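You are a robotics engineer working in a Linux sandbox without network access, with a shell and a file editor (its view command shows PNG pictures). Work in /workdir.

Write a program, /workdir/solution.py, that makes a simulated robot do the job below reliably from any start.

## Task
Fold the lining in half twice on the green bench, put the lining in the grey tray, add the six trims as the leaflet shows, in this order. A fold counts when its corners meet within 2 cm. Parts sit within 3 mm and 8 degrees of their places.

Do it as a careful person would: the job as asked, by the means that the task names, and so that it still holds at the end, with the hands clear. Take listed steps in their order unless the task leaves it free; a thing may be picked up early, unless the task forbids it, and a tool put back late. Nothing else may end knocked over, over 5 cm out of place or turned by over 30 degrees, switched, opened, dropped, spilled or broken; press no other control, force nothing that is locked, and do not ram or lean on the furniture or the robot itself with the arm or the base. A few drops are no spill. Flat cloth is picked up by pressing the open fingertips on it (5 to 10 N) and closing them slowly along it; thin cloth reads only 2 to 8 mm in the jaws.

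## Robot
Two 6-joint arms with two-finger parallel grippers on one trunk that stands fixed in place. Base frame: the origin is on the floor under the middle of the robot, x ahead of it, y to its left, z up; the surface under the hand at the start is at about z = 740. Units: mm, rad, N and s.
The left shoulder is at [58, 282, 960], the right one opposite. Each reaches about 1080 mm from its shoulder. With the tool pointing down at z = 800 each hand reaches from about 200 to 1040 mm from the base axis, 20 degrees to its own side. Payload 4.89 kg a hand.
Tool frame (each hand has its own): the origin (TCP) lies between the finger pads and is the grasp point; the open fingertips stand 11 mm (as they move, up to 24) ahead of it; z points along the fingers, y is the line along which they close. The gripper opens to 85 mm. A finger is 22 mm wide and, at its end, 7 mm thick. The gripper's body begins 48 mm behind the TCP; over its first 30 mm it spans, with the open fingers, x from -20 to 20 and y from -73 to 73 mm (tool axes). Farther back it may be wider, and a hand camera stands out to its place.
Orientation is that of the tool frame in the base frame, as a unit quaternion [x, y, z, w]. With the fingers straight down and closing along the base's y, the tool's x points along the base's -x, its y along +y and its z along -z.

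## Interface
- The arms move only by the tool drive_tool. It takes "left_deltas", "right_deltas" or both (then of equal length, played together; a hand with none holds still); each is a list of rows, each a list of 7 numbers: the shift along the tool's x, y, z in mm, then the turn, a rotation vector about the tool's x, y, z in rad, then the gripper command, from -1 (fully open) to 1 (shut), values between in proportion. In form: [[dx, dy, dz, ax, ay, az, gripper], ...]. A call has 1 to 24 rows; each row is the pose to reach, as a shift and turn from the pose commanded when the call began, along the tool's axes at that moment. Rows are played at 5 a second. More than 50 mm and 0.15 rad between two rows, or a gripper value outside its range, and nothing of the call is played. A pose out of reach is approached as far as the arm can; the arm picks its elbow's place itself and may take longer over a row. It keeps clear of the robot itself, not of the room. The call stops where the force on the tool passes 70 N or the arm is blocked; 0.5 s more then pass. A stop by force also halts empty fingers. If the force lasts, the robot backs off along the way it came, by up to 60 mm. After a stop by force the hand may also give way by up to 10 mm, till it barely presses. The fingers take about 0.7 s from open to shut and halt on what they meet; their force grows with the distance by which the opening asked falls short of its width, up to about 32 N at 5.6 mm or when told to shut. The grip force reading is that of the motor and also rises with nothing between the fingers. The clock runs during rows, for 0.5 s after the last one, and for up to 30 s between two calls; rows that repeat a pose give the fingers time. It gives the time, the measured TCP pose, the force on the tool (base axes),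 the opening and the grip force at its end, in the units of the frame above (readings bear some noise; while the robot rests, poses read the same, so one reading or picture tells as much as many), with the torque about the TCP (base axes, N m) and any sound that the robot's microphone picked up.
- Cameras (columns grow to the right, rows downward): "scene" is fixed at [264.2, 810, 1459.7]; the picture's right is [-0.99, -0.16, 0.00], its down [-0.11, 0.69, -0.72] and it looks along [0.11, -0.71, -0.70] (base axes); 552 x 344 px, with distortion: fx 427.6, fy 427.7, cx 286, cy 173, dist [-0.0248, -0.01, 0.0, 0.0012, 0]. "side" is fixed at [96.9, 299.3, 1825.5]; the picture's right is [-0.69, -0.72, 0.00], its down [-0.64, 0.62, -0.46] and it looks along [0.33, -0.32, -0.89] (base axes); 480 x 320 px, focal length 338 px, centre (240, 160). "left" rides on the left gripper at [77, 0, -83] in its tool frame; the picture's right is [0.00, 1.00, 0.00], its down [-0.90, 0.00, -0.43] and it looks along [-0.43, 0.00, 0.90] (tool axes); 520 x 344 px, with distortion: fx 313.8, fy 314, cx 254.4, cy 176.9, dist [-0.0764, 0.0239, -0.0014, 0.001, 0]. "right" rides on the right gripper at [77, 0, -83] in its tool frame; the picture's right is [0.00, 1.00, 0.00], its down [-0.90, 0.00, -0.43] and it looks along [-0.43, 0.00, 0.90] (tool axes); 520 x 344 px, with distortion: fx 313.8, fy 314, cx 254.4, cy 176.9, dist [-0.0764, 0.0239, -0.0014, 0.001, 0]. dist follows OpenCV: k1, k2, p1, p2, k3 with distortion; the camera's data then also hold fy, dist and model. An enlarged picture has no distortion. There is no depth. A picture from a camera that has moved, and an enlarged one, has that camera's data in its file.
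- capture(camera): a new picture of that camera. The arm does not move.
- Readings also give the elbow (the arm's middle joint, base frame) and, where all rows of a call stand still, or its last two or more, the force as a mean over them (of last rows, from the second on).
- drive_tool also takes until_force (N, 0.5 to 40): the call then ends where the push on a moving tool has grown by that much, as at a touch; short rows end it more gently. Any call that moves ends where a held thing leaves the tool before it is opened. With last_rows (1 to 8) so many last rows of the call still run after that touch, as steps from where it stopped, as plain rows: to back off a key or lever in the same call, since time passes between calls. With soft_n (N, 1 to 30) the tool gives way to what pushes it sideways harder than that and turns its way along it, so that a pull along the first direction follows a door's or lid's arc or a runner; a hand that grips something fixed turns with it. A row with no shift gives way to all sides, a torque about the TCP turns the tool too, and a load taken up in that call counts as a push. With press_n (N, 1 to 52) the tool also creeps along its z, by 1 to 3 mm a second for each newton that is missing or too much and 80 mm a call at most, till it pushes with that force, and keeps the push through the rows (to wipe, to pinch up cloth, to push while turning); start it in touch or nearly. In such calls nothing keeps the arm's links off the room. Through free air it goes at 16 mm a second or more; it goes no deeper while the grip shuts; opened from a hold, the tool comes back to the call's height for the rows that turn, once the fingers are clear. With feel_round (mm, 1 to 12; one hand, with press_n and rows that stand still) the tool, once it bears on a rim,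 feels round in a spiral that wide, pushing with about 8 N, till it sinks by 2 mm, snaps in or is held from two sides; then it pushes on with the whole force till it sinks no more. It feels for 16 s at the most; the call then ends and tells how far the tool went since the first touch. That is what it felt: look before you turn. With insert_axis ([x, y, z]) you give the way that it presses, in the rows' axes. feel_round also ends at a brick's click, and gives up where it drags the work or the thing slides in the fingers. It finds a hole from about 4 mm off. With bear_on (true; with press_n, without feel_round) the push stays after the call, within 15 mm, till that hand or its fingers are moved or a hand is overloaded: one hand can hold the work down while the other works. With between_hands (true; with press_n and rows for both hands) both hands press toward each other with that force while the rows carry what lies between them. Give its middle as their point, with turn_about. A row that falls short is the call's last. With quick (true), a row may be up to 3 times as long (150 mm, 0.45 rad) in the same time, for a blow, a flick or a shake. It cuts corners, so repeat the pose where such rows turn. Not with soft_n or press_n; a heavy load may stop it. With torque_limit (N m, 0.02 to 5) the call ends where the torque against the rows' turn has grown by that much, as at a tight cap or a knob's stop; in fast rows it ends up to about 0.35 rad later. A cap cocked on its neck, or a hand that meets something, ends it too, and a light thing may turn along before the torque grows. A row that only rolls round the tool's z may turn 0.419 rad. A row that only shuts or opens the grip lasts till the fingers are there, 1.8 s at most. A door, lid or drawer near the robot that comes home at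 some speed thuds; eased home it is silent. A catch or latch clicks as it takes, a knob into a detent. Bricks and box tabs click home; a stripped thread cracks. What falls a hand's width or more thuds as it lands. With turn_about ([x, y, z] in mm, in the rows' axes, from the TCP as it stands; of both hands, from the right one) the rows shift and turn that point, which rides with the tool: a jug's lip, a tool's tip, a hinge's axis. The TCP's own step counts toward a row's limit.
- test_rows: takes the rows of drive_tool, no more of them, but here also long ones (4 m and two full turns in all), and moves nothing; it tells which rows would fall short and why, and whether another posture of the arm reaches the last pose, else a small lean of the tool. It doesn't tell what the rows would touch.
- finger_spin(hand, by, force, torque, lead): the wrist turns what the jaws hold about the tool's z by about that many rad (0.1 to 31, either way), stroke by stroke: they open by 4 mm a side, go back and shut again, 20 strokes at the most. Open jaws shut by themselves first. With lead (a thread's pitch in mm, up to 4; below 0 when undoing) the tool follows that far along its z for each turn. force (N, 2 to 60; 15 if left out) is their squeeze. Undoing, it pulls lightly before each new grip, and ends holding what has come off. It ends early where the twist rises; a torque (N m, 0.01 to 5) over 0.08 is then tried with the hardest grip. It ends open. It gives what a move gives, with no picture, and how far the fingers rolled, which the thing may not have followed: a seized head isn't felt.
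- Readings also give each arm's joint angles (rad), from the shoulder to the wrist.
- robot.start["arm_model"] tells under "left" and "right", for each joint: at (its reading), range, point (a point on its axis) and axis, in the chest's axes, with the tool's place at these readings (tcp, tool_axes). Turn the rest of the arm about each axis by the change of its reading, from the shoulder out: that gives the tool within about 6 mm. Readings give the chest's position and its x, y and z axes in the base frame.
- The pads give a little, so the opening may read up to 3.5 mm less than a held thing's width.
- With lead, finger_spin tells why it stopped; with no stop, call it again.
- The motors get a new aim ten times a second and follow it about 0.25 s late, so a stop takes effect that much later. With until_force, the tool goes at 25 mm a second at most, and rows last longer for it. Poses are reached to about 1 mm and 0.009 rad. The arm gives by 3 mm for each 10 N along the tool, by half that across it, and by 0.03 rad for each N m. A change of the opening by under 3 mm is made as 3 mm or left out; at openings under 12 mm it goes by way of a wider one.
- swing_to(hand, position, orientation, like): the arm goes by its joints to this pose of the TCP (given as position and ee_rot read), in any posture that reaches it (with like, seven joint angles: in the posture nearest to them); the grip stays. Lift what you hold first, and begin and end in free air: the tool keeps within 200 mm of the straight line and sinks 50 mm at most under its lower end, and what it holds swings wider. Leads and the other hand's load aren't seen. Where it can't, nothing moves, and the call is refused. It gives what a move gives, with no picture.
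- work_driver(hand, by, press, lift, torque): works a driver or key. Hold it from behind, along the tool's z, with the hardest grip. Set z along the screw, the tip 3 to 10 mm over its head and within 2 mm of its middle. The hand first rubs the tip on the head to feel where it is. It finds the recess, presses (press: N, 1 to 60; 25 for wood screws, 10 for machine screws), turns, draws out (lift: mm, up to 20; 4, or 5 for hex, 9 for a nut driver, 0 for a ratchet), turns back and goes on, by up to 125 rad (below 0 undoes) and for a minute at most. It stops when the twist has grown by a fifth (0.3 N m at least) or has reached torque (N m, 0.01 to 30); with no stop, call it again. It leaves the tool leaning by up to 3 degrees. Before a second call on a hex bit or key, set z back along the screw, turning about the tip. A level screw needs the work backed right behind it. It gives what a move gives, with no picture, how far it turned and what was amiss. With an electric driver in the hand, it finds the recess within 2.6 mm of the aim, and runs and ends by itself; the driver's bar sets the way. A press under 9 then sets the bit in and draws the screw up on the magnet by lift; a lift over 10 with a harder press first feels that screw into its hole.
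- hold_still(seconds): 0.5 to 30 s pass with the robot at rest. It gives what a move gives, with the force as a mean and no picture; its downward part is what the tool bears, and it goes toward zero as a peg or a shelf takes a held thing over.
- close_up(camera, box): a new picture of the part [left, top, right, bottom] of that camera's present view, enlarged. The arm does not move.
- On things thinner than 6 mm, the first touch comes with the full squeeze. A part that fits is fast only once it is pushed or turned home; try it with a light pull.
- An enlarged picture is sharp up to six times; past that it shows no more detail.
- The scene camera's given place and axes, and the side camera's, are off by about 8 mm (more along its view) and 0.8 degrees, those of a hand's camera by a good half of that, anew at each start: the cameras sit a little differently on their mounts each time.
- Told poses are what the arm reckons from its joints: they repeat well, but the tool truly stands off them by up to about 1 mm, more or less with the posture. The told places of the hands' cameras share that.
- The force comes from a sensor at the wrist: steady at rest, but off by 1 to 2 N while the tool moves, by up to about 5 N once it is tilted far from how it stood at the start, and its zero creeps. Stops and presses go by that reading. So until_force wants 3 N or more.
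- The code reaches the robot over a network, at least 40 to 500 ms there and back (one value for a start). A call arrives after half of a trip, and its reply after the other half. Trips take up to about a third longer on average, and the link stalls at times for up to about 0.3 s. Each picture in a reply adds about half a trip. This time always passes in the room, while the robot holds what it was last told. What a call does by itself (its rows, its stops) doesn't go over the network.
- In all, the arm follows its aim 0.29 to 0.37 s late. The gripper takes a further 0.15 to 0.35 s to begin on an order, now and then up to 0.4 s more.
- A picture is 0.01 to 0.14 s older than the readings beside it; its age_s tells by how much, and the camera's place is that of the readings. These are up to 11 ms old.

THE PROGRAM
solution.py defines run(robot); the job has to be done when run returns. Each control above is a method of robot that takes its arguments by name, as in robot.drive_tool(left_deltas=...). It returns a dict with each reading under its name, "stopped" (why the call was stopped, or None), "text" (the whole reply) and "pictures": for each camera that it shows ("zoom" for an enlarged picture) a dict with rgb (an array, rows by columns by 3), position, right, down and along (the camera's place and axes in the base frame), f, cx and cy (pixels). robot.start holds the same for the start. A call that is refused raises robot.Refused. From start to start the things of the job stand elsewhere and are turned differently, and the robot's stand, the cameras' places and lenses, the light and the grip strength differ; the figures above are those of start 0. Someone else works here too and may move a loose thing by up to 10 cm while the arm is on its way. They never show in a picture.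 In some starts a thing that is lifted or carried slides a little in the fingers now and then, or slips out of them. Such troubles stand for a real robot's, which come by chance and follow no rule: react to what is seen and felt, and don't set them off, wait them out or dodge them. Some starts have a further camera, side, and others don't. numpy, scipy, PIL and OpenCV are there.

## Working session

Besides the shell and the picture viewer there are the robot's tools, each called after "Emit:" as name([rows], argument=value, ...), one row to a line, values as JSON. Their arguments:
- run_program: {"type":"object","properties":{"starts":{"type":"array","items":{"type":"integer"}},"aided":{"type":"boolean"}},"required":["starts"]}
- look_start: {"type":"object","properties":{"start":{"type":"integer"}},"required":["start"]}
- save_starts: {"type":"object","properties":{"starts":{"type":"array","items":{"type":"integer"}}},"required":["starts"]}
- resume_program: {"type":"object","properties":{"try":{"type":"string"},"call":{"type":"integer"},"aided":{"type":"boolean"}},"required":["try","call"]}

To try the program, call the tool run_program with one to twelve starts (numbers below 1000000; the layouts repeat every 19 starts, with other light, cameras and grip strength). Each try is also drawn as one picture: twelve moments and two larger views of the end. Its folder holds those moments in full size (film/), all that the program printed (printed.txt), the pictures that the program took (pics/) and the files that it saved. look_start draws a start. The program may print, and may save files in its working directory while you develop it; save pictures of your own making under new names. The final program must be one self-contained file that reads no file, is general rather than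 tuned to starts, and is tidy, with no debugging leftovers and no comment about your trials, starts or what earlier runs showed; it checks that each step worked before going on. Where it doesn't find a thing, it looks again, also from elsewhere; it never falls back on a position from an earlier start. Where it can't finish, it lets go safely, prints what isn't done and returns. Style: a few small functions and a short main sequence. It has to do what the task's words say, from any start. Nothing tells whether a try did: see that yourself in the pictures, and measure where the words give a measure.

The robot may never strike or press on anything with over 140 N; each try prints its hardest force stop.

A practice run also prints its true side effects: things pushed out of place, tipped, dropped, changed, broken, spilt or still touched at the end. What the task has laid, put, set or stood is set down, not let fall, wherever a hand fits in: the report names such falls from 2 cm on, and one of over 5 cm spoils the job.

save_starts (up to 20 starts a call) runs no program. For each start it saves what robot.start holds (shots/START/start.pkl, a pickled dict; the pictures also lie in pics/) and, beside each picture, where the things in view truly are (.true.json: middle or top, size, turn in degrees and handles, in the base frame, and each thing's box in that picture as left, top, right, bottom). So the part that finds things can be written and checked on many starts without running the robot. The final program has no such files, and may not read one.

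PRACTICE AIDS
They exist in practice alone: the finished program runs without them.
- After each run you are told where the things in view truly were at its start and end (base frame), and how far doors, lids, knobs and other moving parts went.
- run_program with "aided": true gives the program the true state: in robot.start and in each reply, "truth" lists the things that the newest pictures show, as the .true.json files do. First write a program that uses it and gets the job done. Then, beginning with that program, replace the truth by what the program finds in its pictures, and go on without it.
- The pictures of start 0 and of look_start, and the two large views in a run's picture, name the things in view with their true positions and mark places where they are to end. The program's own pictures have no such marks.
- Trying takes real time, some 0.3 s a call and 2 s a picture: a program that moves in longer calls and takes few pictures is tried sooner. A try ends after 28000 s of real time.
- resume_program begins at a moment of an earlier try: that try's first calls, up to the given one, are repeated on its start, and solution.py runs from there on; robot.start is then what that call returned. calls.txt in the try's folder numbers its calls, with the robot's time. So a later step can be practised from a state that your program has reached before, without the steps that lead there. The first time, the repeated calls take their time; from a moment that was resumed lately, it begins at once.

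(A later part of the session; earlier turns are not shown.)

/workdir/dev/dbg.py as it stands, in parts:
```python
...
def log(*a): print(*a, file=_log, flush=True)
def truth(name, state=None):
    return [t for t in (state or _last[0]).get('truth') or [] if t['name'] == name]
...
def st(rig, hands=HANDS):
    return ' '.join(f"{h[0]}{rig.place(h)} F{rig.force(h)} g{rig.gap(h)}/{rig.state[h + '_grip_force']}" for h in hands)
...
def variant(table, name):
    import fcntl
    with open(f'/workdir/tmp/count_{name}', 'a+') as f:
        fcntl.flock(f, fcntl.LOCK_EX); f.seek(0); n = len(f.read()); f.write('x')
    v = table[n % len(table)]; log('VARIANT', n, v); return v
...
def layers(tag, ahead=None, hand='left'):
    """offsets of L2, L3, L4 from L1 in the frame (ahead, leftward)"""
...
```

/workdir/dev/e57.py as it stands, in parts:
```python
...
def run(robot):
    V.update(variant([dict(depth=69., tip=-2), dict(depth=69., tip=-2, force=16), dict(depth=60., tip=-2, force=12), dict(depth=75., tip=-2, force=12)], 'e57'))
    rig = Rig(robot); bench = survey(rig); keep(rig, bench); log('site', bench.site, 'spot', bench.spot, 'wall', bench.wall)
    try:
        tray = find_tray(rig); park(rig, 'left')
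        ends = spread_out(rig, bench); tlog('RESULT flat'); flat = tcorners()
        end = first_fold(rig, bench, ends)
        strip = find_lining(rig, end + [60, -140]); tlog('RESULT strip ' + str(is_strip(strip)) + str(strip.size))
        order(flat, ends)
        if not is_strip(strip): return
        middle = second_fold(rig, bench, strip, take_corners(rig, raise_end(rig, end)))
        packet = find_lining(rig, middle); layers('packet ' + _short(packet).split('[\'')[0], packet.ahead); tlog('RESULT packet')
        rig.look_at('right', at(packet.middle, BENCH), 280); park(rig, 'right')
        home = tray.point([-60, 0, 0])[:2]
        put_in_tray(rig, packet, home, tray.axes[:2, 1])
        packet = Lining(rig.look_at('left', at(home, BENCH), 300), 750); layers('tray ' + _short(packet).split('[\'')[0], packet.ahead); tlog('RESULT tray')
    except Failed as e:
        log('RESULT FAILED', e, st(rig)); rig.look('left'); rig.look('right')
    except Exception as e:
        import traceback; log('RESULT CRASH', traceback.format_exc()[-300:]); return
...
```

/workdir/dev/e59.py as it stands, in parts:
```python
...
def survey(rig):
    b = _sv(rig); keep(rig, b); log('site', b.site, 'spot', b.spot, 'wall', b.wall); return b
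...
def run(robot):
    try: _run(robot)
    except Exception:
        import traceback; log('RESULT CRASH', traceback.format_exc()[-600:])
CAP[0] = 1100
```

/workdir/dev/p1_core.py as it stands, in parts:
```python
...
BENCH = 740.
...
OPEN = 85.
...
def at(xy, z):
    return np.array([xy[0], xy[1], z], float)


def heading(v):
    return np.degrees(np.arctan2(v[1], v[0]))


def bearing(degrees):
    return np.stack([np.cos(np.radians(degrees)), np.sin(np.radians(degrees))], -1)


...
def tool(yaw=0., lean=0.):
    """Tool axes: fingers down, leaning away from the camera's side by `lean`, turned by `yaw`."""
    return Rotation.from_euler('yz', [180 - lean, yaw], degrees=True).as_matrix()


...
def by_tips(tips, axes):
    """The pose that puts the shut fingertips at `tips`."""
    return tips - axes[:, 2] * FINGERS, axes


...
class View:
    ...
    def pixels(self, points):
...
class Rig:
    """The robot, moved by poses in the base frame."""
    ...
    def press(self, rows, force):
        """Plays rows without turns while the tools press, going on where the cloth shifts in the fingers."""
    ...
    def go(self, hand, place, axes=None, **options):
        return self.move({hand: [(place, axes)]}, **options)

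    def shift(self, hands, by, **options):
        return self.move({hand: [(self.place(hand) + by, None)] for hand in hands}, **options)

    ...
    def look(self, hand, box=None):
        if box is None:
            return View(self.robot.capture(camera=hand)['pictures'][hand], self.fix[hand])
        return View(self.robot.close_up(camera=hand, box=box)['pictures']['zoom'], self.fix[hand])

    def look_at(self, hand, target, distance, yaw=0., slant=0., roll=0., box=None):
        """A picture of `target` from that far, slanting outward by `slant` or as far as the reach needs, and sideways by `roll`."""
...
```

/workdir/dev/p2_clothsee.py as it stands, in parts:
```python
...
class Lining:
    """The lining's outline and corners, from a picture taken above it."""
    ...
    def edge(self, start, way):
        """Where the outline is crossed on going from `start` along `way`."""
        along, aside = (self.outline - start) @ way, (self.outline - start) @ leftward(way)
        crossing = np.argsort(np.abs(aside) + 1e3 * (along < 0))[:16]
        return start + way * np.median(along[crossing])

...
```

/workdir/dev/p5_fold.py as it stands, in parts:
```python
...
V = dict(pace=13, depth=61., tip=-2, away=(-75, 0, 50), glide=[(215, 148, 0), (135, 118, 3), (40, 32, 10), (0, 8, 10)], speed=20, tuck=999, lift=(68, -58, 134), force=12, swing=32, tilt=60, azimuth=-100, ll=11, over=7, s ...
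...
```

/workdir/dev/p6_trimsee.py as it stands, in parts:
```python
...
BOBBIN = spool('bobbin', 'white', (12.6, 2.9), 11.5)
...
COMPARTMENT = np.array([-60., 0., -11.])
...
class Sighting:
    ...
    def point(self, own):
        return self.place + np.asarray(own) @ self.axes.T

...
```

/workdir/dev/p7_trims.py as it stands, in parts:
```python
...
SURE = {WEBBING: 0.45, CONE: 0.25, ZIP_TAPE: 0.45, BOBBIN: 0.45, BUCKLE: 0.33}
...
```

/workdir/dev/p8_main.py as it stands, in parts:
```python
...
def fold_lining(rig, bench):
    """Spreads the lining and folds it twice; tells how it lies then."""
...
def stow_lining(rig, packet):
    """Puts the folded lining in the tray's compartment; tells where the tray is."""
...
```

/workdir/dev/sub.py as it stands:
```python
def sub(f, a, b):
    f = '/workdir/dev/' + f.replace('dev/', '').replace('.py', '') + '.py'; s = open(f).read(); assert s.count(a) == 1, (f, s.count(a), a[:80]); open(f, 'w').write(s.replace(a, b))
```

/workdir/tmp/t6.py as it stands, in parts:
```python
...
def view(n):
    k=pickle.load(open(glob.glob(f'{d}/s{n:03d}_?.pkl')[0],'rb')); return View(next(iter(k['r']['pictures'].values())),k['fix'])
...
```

View /workdir/tmp/a.png

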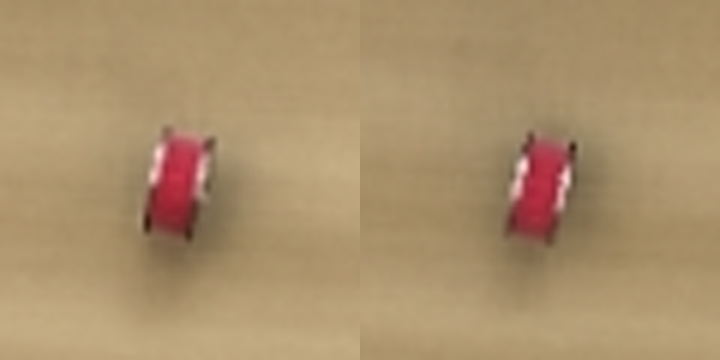

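```bash
cd /workdir; cat > tmp/ed.py <<'E'
from sub import sub
sub('p1_core', "self.picture, self.rgb = picture, picture['rgb']", "self.picture, self.rgb = picture, np.array(picture['rgb'], order='C')")
sub('p7_trims', '''def find_trim(rig, shape, tray, placed):''', '''def blot_out(view, tray, placed):
    """Paints over the trims that are in their places, so that none is taken for a loose one."""
    for shape, seat, _ in placed:
        hull = [at(seat + (shape.width / 2 + 6) * bearing(angle), z) for angle in range(0, 360, 30) for z in (0, shape.height + 2)]
        cv2.fillConvexPoly(view.rgb, cv2.convexHull(np.int32(view.pixels(tray.point(hull)))), (200, 170, 40))
    return view


def find_trim(rig, shape, tray, placed):''')
sub('p7_trims', "views = [rig.look_at('left', tray.point([x, aside, 0]), 450) for x in (110, -70)]", "views = [blot_out(rig.look_at('left', tray.point([x, aside, 0]), 450), tray, placed) for x in (110, -70)]")
sub('p7_trims', '''        loose = [(own[:, 0] < 170) | (own[:, 1] > 60)] + [np.linalg.norm(own - seat, axis=1) > 22 for _, seat, _ in placed]
        spots = tray.point(np.c_[own, 0 * own[:, 0]])[np.all(loose, 0), :2]
''', '''        spots = tray.point(np.c_[own, 0 * own[:, 0]])[(own[:, 0] < 170) | (own[:, 1] > 60), :2]
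''')
sub('p7_trims', "            if trim.score > SURE[shape] and all(", "            if trim.score > SURE[shape] * (0.8 if trim.tilt > 45 and shape is BOBBIN else 1) and all(")
E
PYTHONPATH=dev python3 tmp/ed.py
cat > dev/e60.py <<'E'
exec(open('/workdir/dev/e59.py').read())
def stroke(rig, anchor, back, w0, force):
    axes = tool(heading(back) - 90)
    openings = [w0] * 5 + [*np.linspace(w0, OPEN, 10)[1:], OPEN, OPEN]
    centre = anchor - back * (w0 / 2 + 3.5)
    rig.opening['left'] = w0
    rig.go('left', *by_tips(at(centre, BENCH + 55), axes))
    rig.go('left', *by_tips(at(centre, BENCH + 10), axes), step=10)
    rig.press({'left': [[0, (w0 - now) / 2, 0, 0, 0, 0, now] for now in openings]}, force)
    s = st(rig, ['left'])
    rig.shift(['left'], 50 * Z, step=15)
    return s
def run(robot):
    v = variant([dict(strokes=[(50, 6), (50, 55), (0, 6), (0, 55)], w=50, f=8), dict(strokes=[(15, 6), (15, 55), (55, 6), (55, 55)], w=50, f=8),
                 dict(strokes=[(50, 6), (50, 6), (50, 40), (50, 60)], w=40, f=8), dict(strokes=[(40, 6), (40, 55), (40, 6), (40, 55)], w=50, f=14)], 'e60')
    V['depth'] = 66.
    rig = Rig(robot)
    try:
        packet = fold_lining(rig, survey(rig))
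        tray = stow_lining(rig, packet); home = tray.point(COMPARTMENT)[:2]; ahead, back = tray.axes[:2, 0], tray.axes[:2, 1]
        packet = Lining(rig.look('left'), 750)
        for s, d in v['strokes']:
            info = stroke(rig, packet.edge(packet.middle + s * ahead, back) - back * d, back, v['w'], v['f'])
            packet = Lining(rig.look_at('left', at(home, BENCH), 300), 750)
            layers(f'stroke {s} {d} size {packet.size} top {truth("lining")[0]["top_z"]}', packet.ahead); log('   ', info)
    except Failed as e: log('RESULT FAILED', e)
    except Exception:
        import traceback; log('RESULT CRASH', traceback.format_exc()[-600:])
CAP[0] = 450
E
dev/mk e60
```

```text
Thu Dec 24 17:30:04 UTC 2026
checked 1590 lines DUPLICATES {'run'}
```

```bash
cd /workdir; sed -i 1d dev/e60.py; dev/mk e59 e60
```

```text
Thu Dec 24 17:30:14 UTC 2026
checked 1616 lines DUPLICATES {'run', 'add_trim', 'find_lining', 'first_fold', 'second_fold', 'note', 'survey'}
```

Emit:
run_program(starts=[575,576,577,578,579,580,581,582,583,584,585,586], aided=true)

```text
start 575: the program ran to its end; ended at 469 s after 229 calls; force stops 1, the hardest at 70 N; side effects: none; picture: runs/084_start575/film.png
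truly, at the start (base frame, mm): lining middle [456.0, -364.0, 753.0], its own corners [[418.0, -397.0, 741.0], [369.0, -333.0, 741.0], [444.0, -219.0, 741.0], [556.0, -455.0, 741.0]], 38% lying open; green bench top [620.0, 125.0, 740.0], turned 90.0 degrees; grey tray top [360.0, 170.0, 746.0], turned -90.0 degrees; small webbing roll middle [545.0, 360.0, 761.0], turned -87.0 degrees; small thread cone middle [517.0, 528.0, 759.0], turned -20.0 degrees; zip tape roll middle [421.0, 362.0, 764.0], turned 98.0 degrees; wound bobbin middle [363.0, 426.0, 755.0], turned -87.0 degrees; wound bobbin middle [336.0, 363.0, 755.0], turned 163.0 degrees; strap buckle middle [274.0, 382.0, 758.0], turned 118.0 degrees; tray leaflet middle [690.0, -10.0, 873.0], turned -90.0 degrees; grey tray middle [420.0, 170.0, 774.0], turned -90.0 degrees; trims board middle [418.0, 389.0, 747.0], turned -87.0 degrees
truly, at the end (base frame, mm): lining middle [366.0, 104.0, 751.0], its own corners [[407.0, 38.0, 760.0], [411.0, 38.0, 751.0], [420.0, 38.0, 749.0], [414.0, 39.0, 747.0]], 25% lying open; green bench top [620.0, 125.0, 740.0], turned 90.0 degrees; grey tray top [358.0, 156.0, 746.0], turned -89.0 degrees; small webbing roll middle [545.0, 360.0, 761.0], turned -87.0 degrees; small thread cone middle [517.0, 528.0, 759.0], turned -20.0 degrees; zip tape roll middle [421.0, 362.0, 764.0], turned 98.0 degrees; wound bobbin middle [363.0, 426.0, 755.0], turned -87.0 degrees; wound bobbin middle [336.0, 363.0, 755.0], turned 163.0 degrees; strap buckle middle [274.0, 382.0, 758.0], turned 118.0 degrees; grey tray middle [418.0, 157.0, 774.0], turned -89.0 degrees; trims board middle [418.0, 389.0, 747.0], turned -87.0 degrees; tray leaflet middle [690.0, -10.0, 873.0], turned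 -90.0 degrees

start 576: the program ran to its end; ended at 432 s after 241 calls; force stops 0; side effects: none; picture: runs/084_start576/film.png
truly, at the start (base frame, mm): lining middle [458.0, -534.0, 754.0], its own corners [[429.0, -572.0, 741.0], [367.0, -522.0, 742.0], [404.0, -438.0, 749.0], [570.0, -592.0, 741.0]], 33% lying open; green bench top [620.0, 25.0, 740.0], turned 90.0 degrees; grey tray top [360.0, 70.0, 746.0], turned -90.0 degrees; small webbing roll middle [564.0, 312.0, 761.0], turned 98.0 degrees; small thread cone middle [442.0, 431.0, 759.0], turned -173.0 degrees; zip tape roll middle [418.0, 240.0, 764.0], turned -80.0 degrees; wound bobbin middle [317.0, 251.0, 755.0], turned -170.0 degrees; wound bobbin middle [321.0, 328.0, 755.0], turned 23.0 degrees; strap buckle middle [245.0, 306.0, 752.0], turned -90.0 degrees; grey tray middle [420.0, 70.0, 774.0], turned -90.0 degrees; trims board middle [415.0, 290.0, 747.0], turned -90.0 degrees; tray leaflet middle [690.0, -110.0, 873.0], turned -90.0 degrees
truly, at the end (base frame, mm): lining middle [359.0, 30.0, 749.0], its own corners [[425.0, -50.0, 750.0], [411.0, -50.0, 748.0], [416.0, -50.0, 747.0], [414.0, -50.0, 746.0]], 26% lying open; green bench top [620.0, 25.0, 740.0], turned 90.0 degrees; grey tray top [360.0, 70.0, 746.0], turned -90.0 degrees; small webbing roll middle [564.0, 312.0, 761.0], turned 98.0 degrees; small thread cone middle [442.0, 431.0, 759.0], turned -173.0 degrees; zip tape roll middle [418.0, 240.0, 764.0], turned -80.0 degrees; wound bobbin middle [317.0, 251.0, 755.0], turned -170.0 degrees; wound bobbin middle [321.0, 328.0, 755.0], turned 23.0 degrees; strap buckle middle [245.0, 306.0, 752.0], turned -90.0 degrees; grey tray middle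 [420.0, 70.0, 774.0], turned -90.0 degrees; trims board middle [415.0, 290.0, 747.0], turned -90.0 degrees; tray leaflet middle [690.0, -110.0, 873.0], turned -90.0 degrees

start 577: the program ran to its end; ended at 436 s after 241 calls; force stops 0; side effects: none; picture: runs/084_start577/film.png
truly, at the start (base frame, mm): lining middle [359.0, -552.0, 758.0], its own corners [[320.0, -564.0, 741.0], [282.0, -499.0, 750.0], [344.0, -476.0, 791.0], [409.0, -661.0, 741.0]], 29% lying open; green bench top [620.0, 25.0, 740.0], turned 90.0 degrees; grey tray top [360.0, 70.0, 746.0], turned -90.0 degrees; small webbing roll middle [563.0, 351.0, 761.0], turned -111.0 degrees; small thread cone middle [469.0, 332.0, 788.0], turned -87.0 degrees; zip tape roll middle [418.0, 257.0, 764.0], turned -87.0 degrees; wound bobbin middle [400.0, 317.0, 755.0], turned -38.0 degrees; wound bobbin middle [350.0, 264.0, 755.0], turned -87.0 degrees; strap buckle middle [271.0, 353.0, 755.0], turned 64.0 degrees; grey tray middle [420.0, 70.0, 774.0], turned -90.0 degrees; trims board middle [401.0, 291.0, 747.0], turned -87.0 degrees; tray leaflet middle [690.0, -110.0, 873.0], turned -90.0 degrees; roll of pouch cloth middle [854.0, -500.0, 782.0], turned -180.0 degrees
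truly, at the end (base frame, mm): lining middle [362.0, 1.0, 750.0], its own corners [[410.0, -65.0, 754.0], [412.0, -65.0, 747.0], [404.0, -66.0, 760.0], [403.0, -66.0, 755.0]], 25% lying open; green bench top [620.0, 25.0, 740.0], turned 90.0 degrees; grey tray top [358.0, 53.0, 746.0], turned -88.0 degrees; small webbing roll middle [563.0, 351.0, 761.0], turned -111.0 degrees; small thread cone middle [469.0, 332.0, 788.0], turned -87.0 degrees; zip tape roll middle [418.0, 257.0, 764.0], turned -87.0 degrees; wound bobbin middle [400.0, 317.0, 755.0], turned -38.0 degrees; wound bobbin middle [350.0, 264.0, 755.0], turned -87.0 degrees; strap buckle middle [271.0, 353.0, 755.0], turned 64.0 degrees; grey tray middle [418.0, 54.0, 774.0], turned -88.0 degrees; trims board middle [401.0, 291.0, 747.0], turned -87.0 degrees; tray leaflet middle [690.0, -110.0, 873.0], turned -90.0 degrees

start 578: the program ran to its end; ended at 483 s after 242 calls; force stops 0; side effects: none; picture: runs/084_start578/film.png
truly, at the start (base frame, mm): lining middle [442.0, -526.0, 756.0], its own corners [[398.0, -546.0, 741.0], [368.0, -473.0, 748.0], [443.0, -446.0, 747.0], [493.0, -634.0, 741.0]], 32% lying open; green bench top [670.0, 75.0, 740.0], turned 90.0 degrees; grey tray top [410.0, 120.0, 746.0], turned -90.0 degrees; small webbing roll middle [634.0, 401.0, 759.0], turned -174.0 degrees; small thread cone middle [489.0, 402.0, 788.0], turned -18.0 degrees; zip tape roll middle [480.0, 305.0, 764.0], turned -90.0 degrees; wound bobbin middle [418.0, 344.0, 755.0], turned 171.0 degrees; wound bobbin middle [373.0, 383.0, 755.0], turned -103.0 degrees; strap buckle middle [565.0, 313.0, 755.0], turned 3.0 degrees; grey tray middle [470.0, 120.0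, 774.0], turned -90.0 degrees; trims board middle [465.0, 340.0, 747.0], turned -90.0 degrees; tray leaflet middle [740.0, -60.0, 873.0], turned -90.0 degrees; roll of pouch cloth middle [904.0, -450.0, 782.0], turned -180.0 degrees; roll of pouch cloth middle [1019.0, -460.0, 790.0], turned -180.0 degrees
truly, at the end (base frame, mm): lining middle [415.0, 74.0, 750.0], its own corners [[479.0, 1.0, 748.0], [481.0, 1.0, 746.0], [482.0, 1.0, 769.0], [468.0, 1.0, 749.0]], 25% lying open; grey tray top [410.0, 120.0, 746.0], turned -90.0 degrees; small webbing roll middle [634.0, 401.0, 759.0], turned -174.0 degrees; small thread cone middle [489.0, 402.0, 788.0], turned -18.0 degrees; zip tape roll middle [480.0, 305.0, 764.0], turned -90.0 degrees; wound bobbin middle [418.0, 344.0, 755.0], turned 171.0 degrees; wound bobbin middle [373.0, 383.0, 755.0], turned -103.0 degrees; strap buckle middle [565.0, 313.0, 755.0], turned 3.0 degrees; grey tray middle [470.0, 120.0, 774.0], turned -90.0 degrees; trims board middle [465.0, 340.0, 747.0], turned -90.0 degrees; tray leaflet middle [740.0, -60.0, 873.0], turned -90.0 degrees

start 579: the program ran to its end; ended at 442 s after 222 calls; force stops 0; side effects: none; picture: runs/084_start579/film.png
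truly, at the start (base frame, mm): lining middle [388.0, -389.0, 755.0], its own corners [[360.0, -418.0, 741.0], [299.0, -371.0, 745.0], [355.0, -286.0, 741.0], [481.0, -476.0, 741.0]], 32% lying open; green bench top [620.0, 175.0, 740.0], turned 90.0 degrees; grey tray top [360.0, 220.0, 746.0], turned -90.0 degrees; small webbing roll middle [570.0, 451.0, 761.0], turned 163.0 degrees; small thread cone middle [461.0, 476.0, 788.0], turned -113.0 degrees; zip tape roll middle [417.0, 391.0, 764.0], turned -4.0 degrees; wound bobbin middle [399.0, 465.0, 755.0], turned 105.0 degrees; wound bobbin middle [362.0, 415.0, 755.0], turned -90.0 degrees; strap buckle middle [279.0, 424.0, 759.0], turned 163.0 degrees; tray leaflet middle [690.0, 40.0, 873.0], turned -90.0 degrees; grey tray middle [420.0, 220.0, 774.0], turned -90.0 degrees; trims board middle [415.0, 440.0, 747.0], turned -90.0 degrees
truly, at the end (base frame, mm): lining middle [366.0, 186.0, 748.0], its own corners [[432.0, 100.0, 747.0], [431.0, 102.0, 747.0], [427.0, 102.0, 750.0], [425.0, 103.0, 749.0]], 26% lying open; green bench top [620.0, 175.0, 740.0], turned 90.0 degrees; grey tray top [360.0, 220.0, 746.0], turned -90.0 degrees; small webbing roll middle [570.0, 451.0, 761.0], turned 163.0 degrees; small thread cone middle [461.0, 476.0, 788.0], turned -113.0 degrees; zip tape roll middle [417.0, 391.0, 764.0], turned -4.0 degrees; wound bobbin middle [399.0, 465.0, 755.0], turned 105.0 degrees; wound bobbin middle [362.0, 415.0, 755.0], turned -90.0 degrees; strap buckle middle [279.0, 424.0, 759.0], turned 163.0 degrees; grey tray middle [420.0, 220.0, 774.0], turned -90.0 degrees; trims board middle [415.0, 440.0, 747.0], turned -90.0 degrees; tray leaflet middle [691.0, 40.0, 873.0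], turned -90.0 degrees

start 580: the program ran to its end; ended at 271 s after 139 calls; force stops 0; side effects: none; picture: runs/084_start580/film.png
truly, at the start (base frame, mm): lining middle [487.0, -411.0, 754.0], its own corners [[447.0, -431.0, 741.0], [411.0, -368.0, 745.0], [550.0, -257.0, 741.0], [549.0, -514.0, 741.0]], 37% lying open; green bench top [670.0, 75.0, 740.0], turned 90.0 degrees; grey tray top [410.0, 120.0, 746.0], turned -90.0 degrees; small webbing roll middle [603.0, 414.0, 760.0], turned 78.0 degrees; small thread cone middle [338.0, 397.0, 788.0], turned 24.0 degrees; zip tape roll middle [472.0, 302.0, 764.0], turned -90.0 degrees; wound bobbin middle [466.0, 378.0, 755.0], turned 28.0 degrees; wound bobbin middle [405.0, 376.0, 755.0], turned 53.0 degrees; strap buckle middle [303.0, 286.0, 755.0], turned 1.0 degrees; tray leaflet middle [740.0, -60.0, 873.0], turned -90.0 degrees; trims board middle [457.0, 337.0, 747.0], turned -90.0 degrees; grey tray middle [470.0, 120.0, 774.0], turned -90.0 degrees; roll of pouch cloth middle [904.0, -450.0, 782.0], turned -180.0 degrees
truly, at the end (base frame, mm): lining middle [440.0, -231.0, 742.0], its own corners [[515.0, -76.0, 741.0], [516.0, -78.0, 741.0], [513.0, -393.0, 741.0], [507.0, -385.0, 741.0]], 49% lying open; green bench top [670.0, 75.0, 740.0], turned 90.0 degrees; grey tray top [410.0, 120.0, 746.0], turned -90.0 degrees; small webbing roll middle [603.0, 414.0, 760.0], turned 78.0 degrees; small thread cone middle [338.0, 397.0, 788.0], turned 24.0 degrees; zip tape roll middle [472.0, 302.0, 764.0], turned -90.0 degrees; wound bobbin middle [466.0, 378.0, 755.0], turned 28.0 degrees; wound bobbin middle [405.0, 376.0, 755.0], turned 53.0 degrees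; strap buckle middle [303.0, 286.0, 755.0], turned 1.0 degrees; grey tray middle [470.0, 120.0, 774.0], turned -90.0 degrees; trims board middle [457.0, 337.0, 747.0], turned -90.0 degrees; tray leaflet middle [740.0, -60.0, 873.0], turned -90.0 degrees

start 581: the program ran to its end; ended at 496 s after 267 calls; force stops 4, the hardest at 70 N; side effects: none; picture: runs/084_start581/film.png
truly, at the start (base frame, mm): lining middle [388.0, -415.0, 755.0], its own corners [[344.0, -440.0, 741.0], [321.0, -399.0, 762.0], [378.0, -278.0, 741.0], [446.0, -497.0, 742.0]], 33% lying open; green bench top [620.0, 125.0, 740.0], turned 90.0 degrees; grey tray top [360.0, 170.0, 746.0], turned -90.0 degrees; small webbing roll middle [564.0, 363.0, 761.0], turned -71.0 degrees; small thread cone middle [534.0, 444.0, 788.0], turned 84.0 degrees; zip tape roll middle [414.0, 367.0, 764.0], turned -91.0 degrees; wound bobbin middle [392.0, 429.0, 755.0], turned -50.0 degrees; wound bobbin middle [346.0, 378.0, 755.0], turned -91.0 degrees; strap buckle middle [249.0, 362.0, 755.0], turned 133.0 degrees; tray leaflet middle [690.0, -10.0, 873.0], turned -90.0 degrees; grey tray middle [420.0, 170.0, 774.0], turned -90.0 degrees; roll of pouch cloth middle [854.0, -400.0, 782.0], turned -180.0 degrees; trims board middle [400.0, 402.0, 747.0], turned -91.0 degrees
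truly, at the end (base frame, mm): lining middle [363.0, 124.0, 749.0], its own corners [[413.0, 50.0, 759.0], [408.0, 50.0, 750.0], [426.0, 50.0, 752.0], [423.0, 50.0, 747.0]], 26% lying open; green bench top [620.0, 125.0, 740.0], turned 90.0 degrees; grey tray top [360.0, 170.0, 746.0], turned -90.0 degrees; small webbing roll middle [564.0, 363.0, 761.0], turned -71.0 degrees; small thread cone middle [534.0, 444.0, 788.0], turned 84.0 degrees; zip tape roll middle [414.0, 367.0, 764.0], turned -91.0 degrees; wound bobbin middle [392.0, 429.0, 755.0], turned -50.0 degrees; wound bobbin middle [346.0, 378.0, 755.0], turned -91.0 degrees; strap buckle middle [249.0, 362.0, 755.0], turned 133.0 degrees; grey tray middle [420.0, 170.0, 774.0], turned -90.0 degrees; trims board middle [400.0, 402.0, 747.0], turned -91.0 degrees; tray leaflet middle [690.0, -10.0, 873.0], turned -90.0 degrees

start 582: the program ran to its end; ended at 524 s after 238 calls; force stops 0; side effects: none; picture: runs/084_start582/film.png
truly, at the start (base frame, mm): lining middle [437.0, -505.0, 757.0], its own corners [[404.0, -528.0, 741.0], [350.0, -473.0, 741.0], [394.0, -463.0, 773.0], [513.0, -596.0, 741.0]], 28% lying open; green bench top [670.0, 75.0, 740.0], turned 90.0 degrees; grey tray top [410.0, 120.0, 746.0], turned -90.0 degrees; small webbing roll middle [490.0, 392.0, 761.0], turned 176.0 degrees; small thread cone middle [588.0, 473.0, 759.0], turned -164.0 degrees; zip tape roll middle [501.0, 302.0, 764.0], turned 120.0 degrees; wound bobbin middle [412.0, 380.0, 755.0], turned -90.0 degrees; wound bobbin middle [409.0, 332.0, 755.0], turned 83.0 degrees; strap buckle middle [327.0, 366.0, 759.0], turned 7.0 degrees; grey tray middle [470.0, 120.0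, 774.0], turned -90.0 degrees; trims board middle [465.0, 340.0, 747.0], turned -90.0 degrees; tray leaflet middle [740.0, -60.0, 873.0], turned -90.0 degrees
truly, at the end (base frame, mm): lining middle [415.0, 84.0, 749.0], its own corners [[488.0, 3.0, 747.0], [477.0, 6.0, 752.0], [469.0, 0.0, 748.0], [490.0, 12.0, 748.0]], 27% lying open; green bench top [670.0, 75.0, 740.0], turned 90.0 degrees; grey tray top [410.0, 120.0, 746.0], turned -90.0 degrees; small webbing roll middle [490.0, 392.0, 761.0], turned 176.0 degrees; small thread cone middle [588.0, 473.0, 759.0], turned -164.0 degrees; zip tape roll middle [501.0, 302.0, 764.0], turned 120.0 degrees; wound bobbin middle [412.0, 380.0, 755.0], turned -90.0 degrees; wound bobbin middle [409.0, 332.0, 755.0], turned 83.0 degrees; strap buckle middle [327.0, 366.0, 759.0], turned 7.0 degrees; grey tray middle [470.0, 120.0, 774.0], turned -90.0 degrees; trims board middle [465.0, 340.0, 747.0], turned -90.0 degrees; tray leaflet middle [740.0, -60.0, 873.0], turned -90.0 degrees

start 583: the program ran to its end; ended at 410 s after 220 calls; force stops 0; side effects: none; picture: runs/084_start583/film.png
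truly, at the start (base frame, mm): lining middle [448.0, -455.0, 754.0], its own corners [[422.0, -498.0, 741.0], [354.0, -455.0, 741.0], [413.0, -302.0, 741.0], [549.0, -519.0, 741.0]], 37% lying open; green bench top [620.0, 125.0, 740.0], turned 90.0 degrees; grey tray top [360.0, 170.0, 746.0], turned -90.0 degrees; small webbing roll middle [538.0, 377.0, 761.0], turned 18.0 degrees; small thread cone middle [550.0, 485.0, 784.0], turned 137.0 degrees; zip tape roll middle [397.0, 363.0, 764.0], turned 83.0 degrees; wound bobbin middle [424.0, 426.0, 755.0], turned 8.0 degrees; wound bobbin middle [328.0, 362.0, 755.0], turned -126.0 degrees; strap buckle middle [265.0, 362.0, 755.0], turned -177.0 degrees; tray leaflet middle [690.0, -10.0, 873.0], turned -90.0 degrees; trims board middle [414.0, 404.0, 747.0], turned -94.0 degrees; roll of pouch cloth middle [854.0, -400.0, 782.0], turned -180.0 degrees; grey tray middle [420.0, 170.0, 774.0], turned -90.0 degrees
truly, at the end (base frame, mm): lining middle [362.0, 135.0, 748.0], its own corners [[424.0, 51.0, 747.0], [422.0, 51.0, 746.0], [418.0, 51.0, 755.0], [413.0, 51.0, 748.0]], 27% lying open; green bench top [620.0, 125.0, 740.0], turned 90.0 degrees; grey tray top [360.0, 170.0, 746.0], turned -90.0 degrees; small webbing roll middle [538.0, 377.0, 761.0], turned 18.0 degrees; small thread cone middle [550.0, 485.0, 784.0], turned 137.0 degrees; zip tape roll middle [397.0, 363.0, 764.0], turned 83.0 degrees; wound bobbin middle [424.0, 426.0, 755.0], turned 8.0 degrees; wound bobbin middle [328.0, 362.0, 755.0], turned -126.0 degrees; strap buckle middle [265.0, 362.0, 755.0], turned -177.0 degrees; grey tray middle [420.0, 170.0, 774.0], turned -90.0 degrees; trims board middle [414.0, 404.0, 747.0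], turned -94.0 degrees; tray leaflet middle [690.0, -10.0, 873.0], turned -90.0 degrees

start 584: the program ran to its end; ended at 521 s after 252 calls; force stops 0; side effects: none; picture: runs/084_start584/film.png
truly, at the start (base frame, mm): lining middle [443.0, -378.0, 754.0], its own corners [[404.0, -411.0, 740.0], [352.0, -354.0, 741.0], [453.0, -216.0, 741.0], [525.0, -474.0, 741.0]], 38% lying open; green bench top [620.0, 125.0, 740.0], turned 90.0 degrees; small webbing roll middle [523.0, 372.0, 761.0], turned 145.0 degrees; small thread cone middle [513.0, 456.0, 788.0], turned -179.0 degrees; zip tape roll middle [428.0, 389.0, 764.0], turned -166.0 degrees; wound bobbin middle [362.0, 430.0, 755.0], turned -90.0 degrees; wound bobbin middle [359.0, 326.0, 755.0], turned -111.0 degrees; strap buckle middle [305.0, 436.0, 758.0], turned -111.0 degrees; roll of pouch cloth middle [854.0, -400.0, 782.0], turned -180.0 degrees; tray leaflet middle [690.0, -10.0, 873.0], turned -90.0 degrees; roll of pouch cloth middle [969.0, -410.0, 790.0], turned -180.0 degrees; trims board middle [415.0, 390.0, 747.0], turned -90.0 degrees; grey tray middle [420.0, 170.0, 774.0], turned -90.0 degrees
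truly, at the end (base frame, mm): lining middle [365.0, 126.0, 749.0], its own corners [[429.0, 51.0, 748.0], [430.0, 51.0, 747.0], [443.0, 57.0, 747.0], [424.0, 51.0, 750.0]], 27% lying open; grey tray top [360.0, 170.0, 746.0], turned -90.0 degrees; small webbing roll middle [523.0, 372.0, 761.0], turned 145.0 degrees; small thread cone middle [513.0, 456.0, 788.0], turned -179.0 degrees; zip tape roll middle [428.0, 389.0, 764.0], turned -166.0 degrees; wound bobbin middle [362.0, 430.0, 755.0], turned -90.0 degrees; wound bobbin middle [359.0, 326.0, 755.0], turned -111.0 degrees; strap buckle middle [305.0, 436.0, 758.0], turned -111.0 degrees; grey tray middle [420.0, 170.0, 774.0], turned -90.0 degrees; trims board middle [415.0, 390.0, 747.0], turned -90.0 degrees; tray leaflet middle [690.0, -10.0, 873.0], turned -90.0 degrees

start 585: the program ran to its end; ended at 412 s after 227 calls; force stops 0; side effects: none; picture: runs/084_start585/film.png
truly, at the start (base frame, mm): lining middle [479.0, -492.0, 757.0], its own corners [[443.0, -518.0, 741.0], [434.0, -497.0, 758.0], [440.0, -371.0, 741.0], [587.0, -550.0, 741.0]], 31% lying open; green bench top [670.0, 75.0, 740.0], turned 90.0 degrees; grey tray top [410.0, 120.0, 746.0], turned -90.0 degrees; small webbing roll middle [611.0, 299.0, 761.0], turned -123.0 degrees; small thread cone middle [539.0, 429.0, 784.0], turned -84.0 degrees; zip tape roll middle [480.0, 305.0, 764.0], turned -90.0 degrees; wound bobbin middle [370.0, 293.0, 755.0], turned 114.0 degrees; wound bobbin middle [411.0, 358.0, 755.0], turned -111.0 degrees; strap buckle middle [332.0, 344.0, 760.0], turned -177.0 degrees; grey tray middle [470.0, 120.0, 774.0], turned -90.0 degrees; tray leaflet middle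 [740.0, -60.0, 873.0], turned -90.0 degrees; trims board middle [465.0, 340.0, 747.0], turned -90.0 degrees
truly, at the end (base frame, mm): lining middle [414.0, 24.0, 751.0], its own corners [[467.0, -35.0, 747.0], [465.0, -34.0, 747.0], [460.0, -36.0, 749.0], [457.0, -35.0, 755.0]], 23% lying open; green bench top [670.0, 75.0, 740.0], turned 90.0 degrees; grey tray top [406.0, 81.0, 746.0], turned -87.0 degrees; small webbing roll middle [611.0, 299.0, 761.0], turned -123.0 degrees; small thread cone middle [539.0, 429.0, 784.0], turned -84.0 degrees; zip tape roll middle [480.0, 305.0, 764.0], turned -90.0 degrees; wound bobbin middle [370.0, 293.0, 755.0], turned 114.0 degrees; wound bobbin middle [411.0, 358.0, 755.0], turned -111.0 degrees; strap buckle middle [332.0, 344.0, 760.0], turned -177.0 degrees; grey tray middle [466.0, 84.0, 774.0], turned -87.0 degrees; trims board middle [465.0, 340.0, 747.0], turned -90.0 degrees; tray leaflet middle [740.0, -60.0, 873.0], turned -90.0 degrees

start 586: the program ran to its end; ended at 463 s after 238 calls; force stops 0; side effects: none; picture: runs/084_start586/film.png
truly, at the start (base frame, mm): lining middle [484.0, -421.0, 756.0], its own corners [[457.0, -460.0, 741.0], [389.0, -440.0, 767.0], [439.0, -271.0, 741.0], [590.0, -468.0, 741.0]], 36% lying open; green bench top [670.0, 75.0, 740.0], turned 90.0 degrees; grey tray top [410.0, 120.0, 746.0], turned -90.0 degrees; small webbing roll middle [594.0, 299.0, 761.0], turned -92.0 degrees; small thread cone middle [627.0, 428.0, 783.0], turned 105.0 degrees; zip tape roll middle [484.0, 303.0, 764.0], turned -92.0 degrees; wound bobbin middle [418.0, 380.0, 755.0], turned -92.0 degrees; wound bobbin middle [432.0, 329.0, 755.0], turned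 -75.0 degrees; strap buckle middle [324.0, 328.0, 757.0], turned -50.0 degrees; tray leaflet middle [740.0, -60.0, 873.0], turned -90.0 degrees; grey tray middle [470.0, 120.0, 774.0], turned -90.0 degrees; trims board middle [470.0, 338.0, 747.0], turned -92.0 degrees; roll of pouch cloth middle [904.0, -450.0, 782.0], turned -180.0 degrees
truly, at the end (base frame, mm): lining middle [416.0, 97.0, 749.0], its own corners [[489.0, 18.0, 747.0], [488.0, 17.0, 747.0], [483.0, 21.0, 749.0], [479.0, 15.0, 748.0]], 26% lying open; green bench top [670.0, 75.0, 740.0], turned 90.0 degrees; grey tray top [410.0, 120.0, 746.0], turned -90.0 degrees; small webbing roll middle [594.0, 299.0, 761.0], turned -92.0 degrees; small thread cone middle [627.0, 428.0, 783.0], turned 105.0 degrees; zip tape roll middle [484.0, 303.0, 764.0], turned -92.0 degrees; wound bobbin middle [418.0, 380.0, 755.0], turned -92.0 degrees; wound bobbin middle [432.0, 329.0, 755.0], turned -75.0 degrees; strap buckle middle [324.0, 328.0, 757.0], turned -50.0 degrees; grey tray middle [470.0, 120.0, 774.0], turned -90.0 degrees; trims board middle [470.0, 338.0, 747.0], turned -92.0 degrees; tray leaflet middle [740.0, -60.0, 873.0], turned -90.0 degrees
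```

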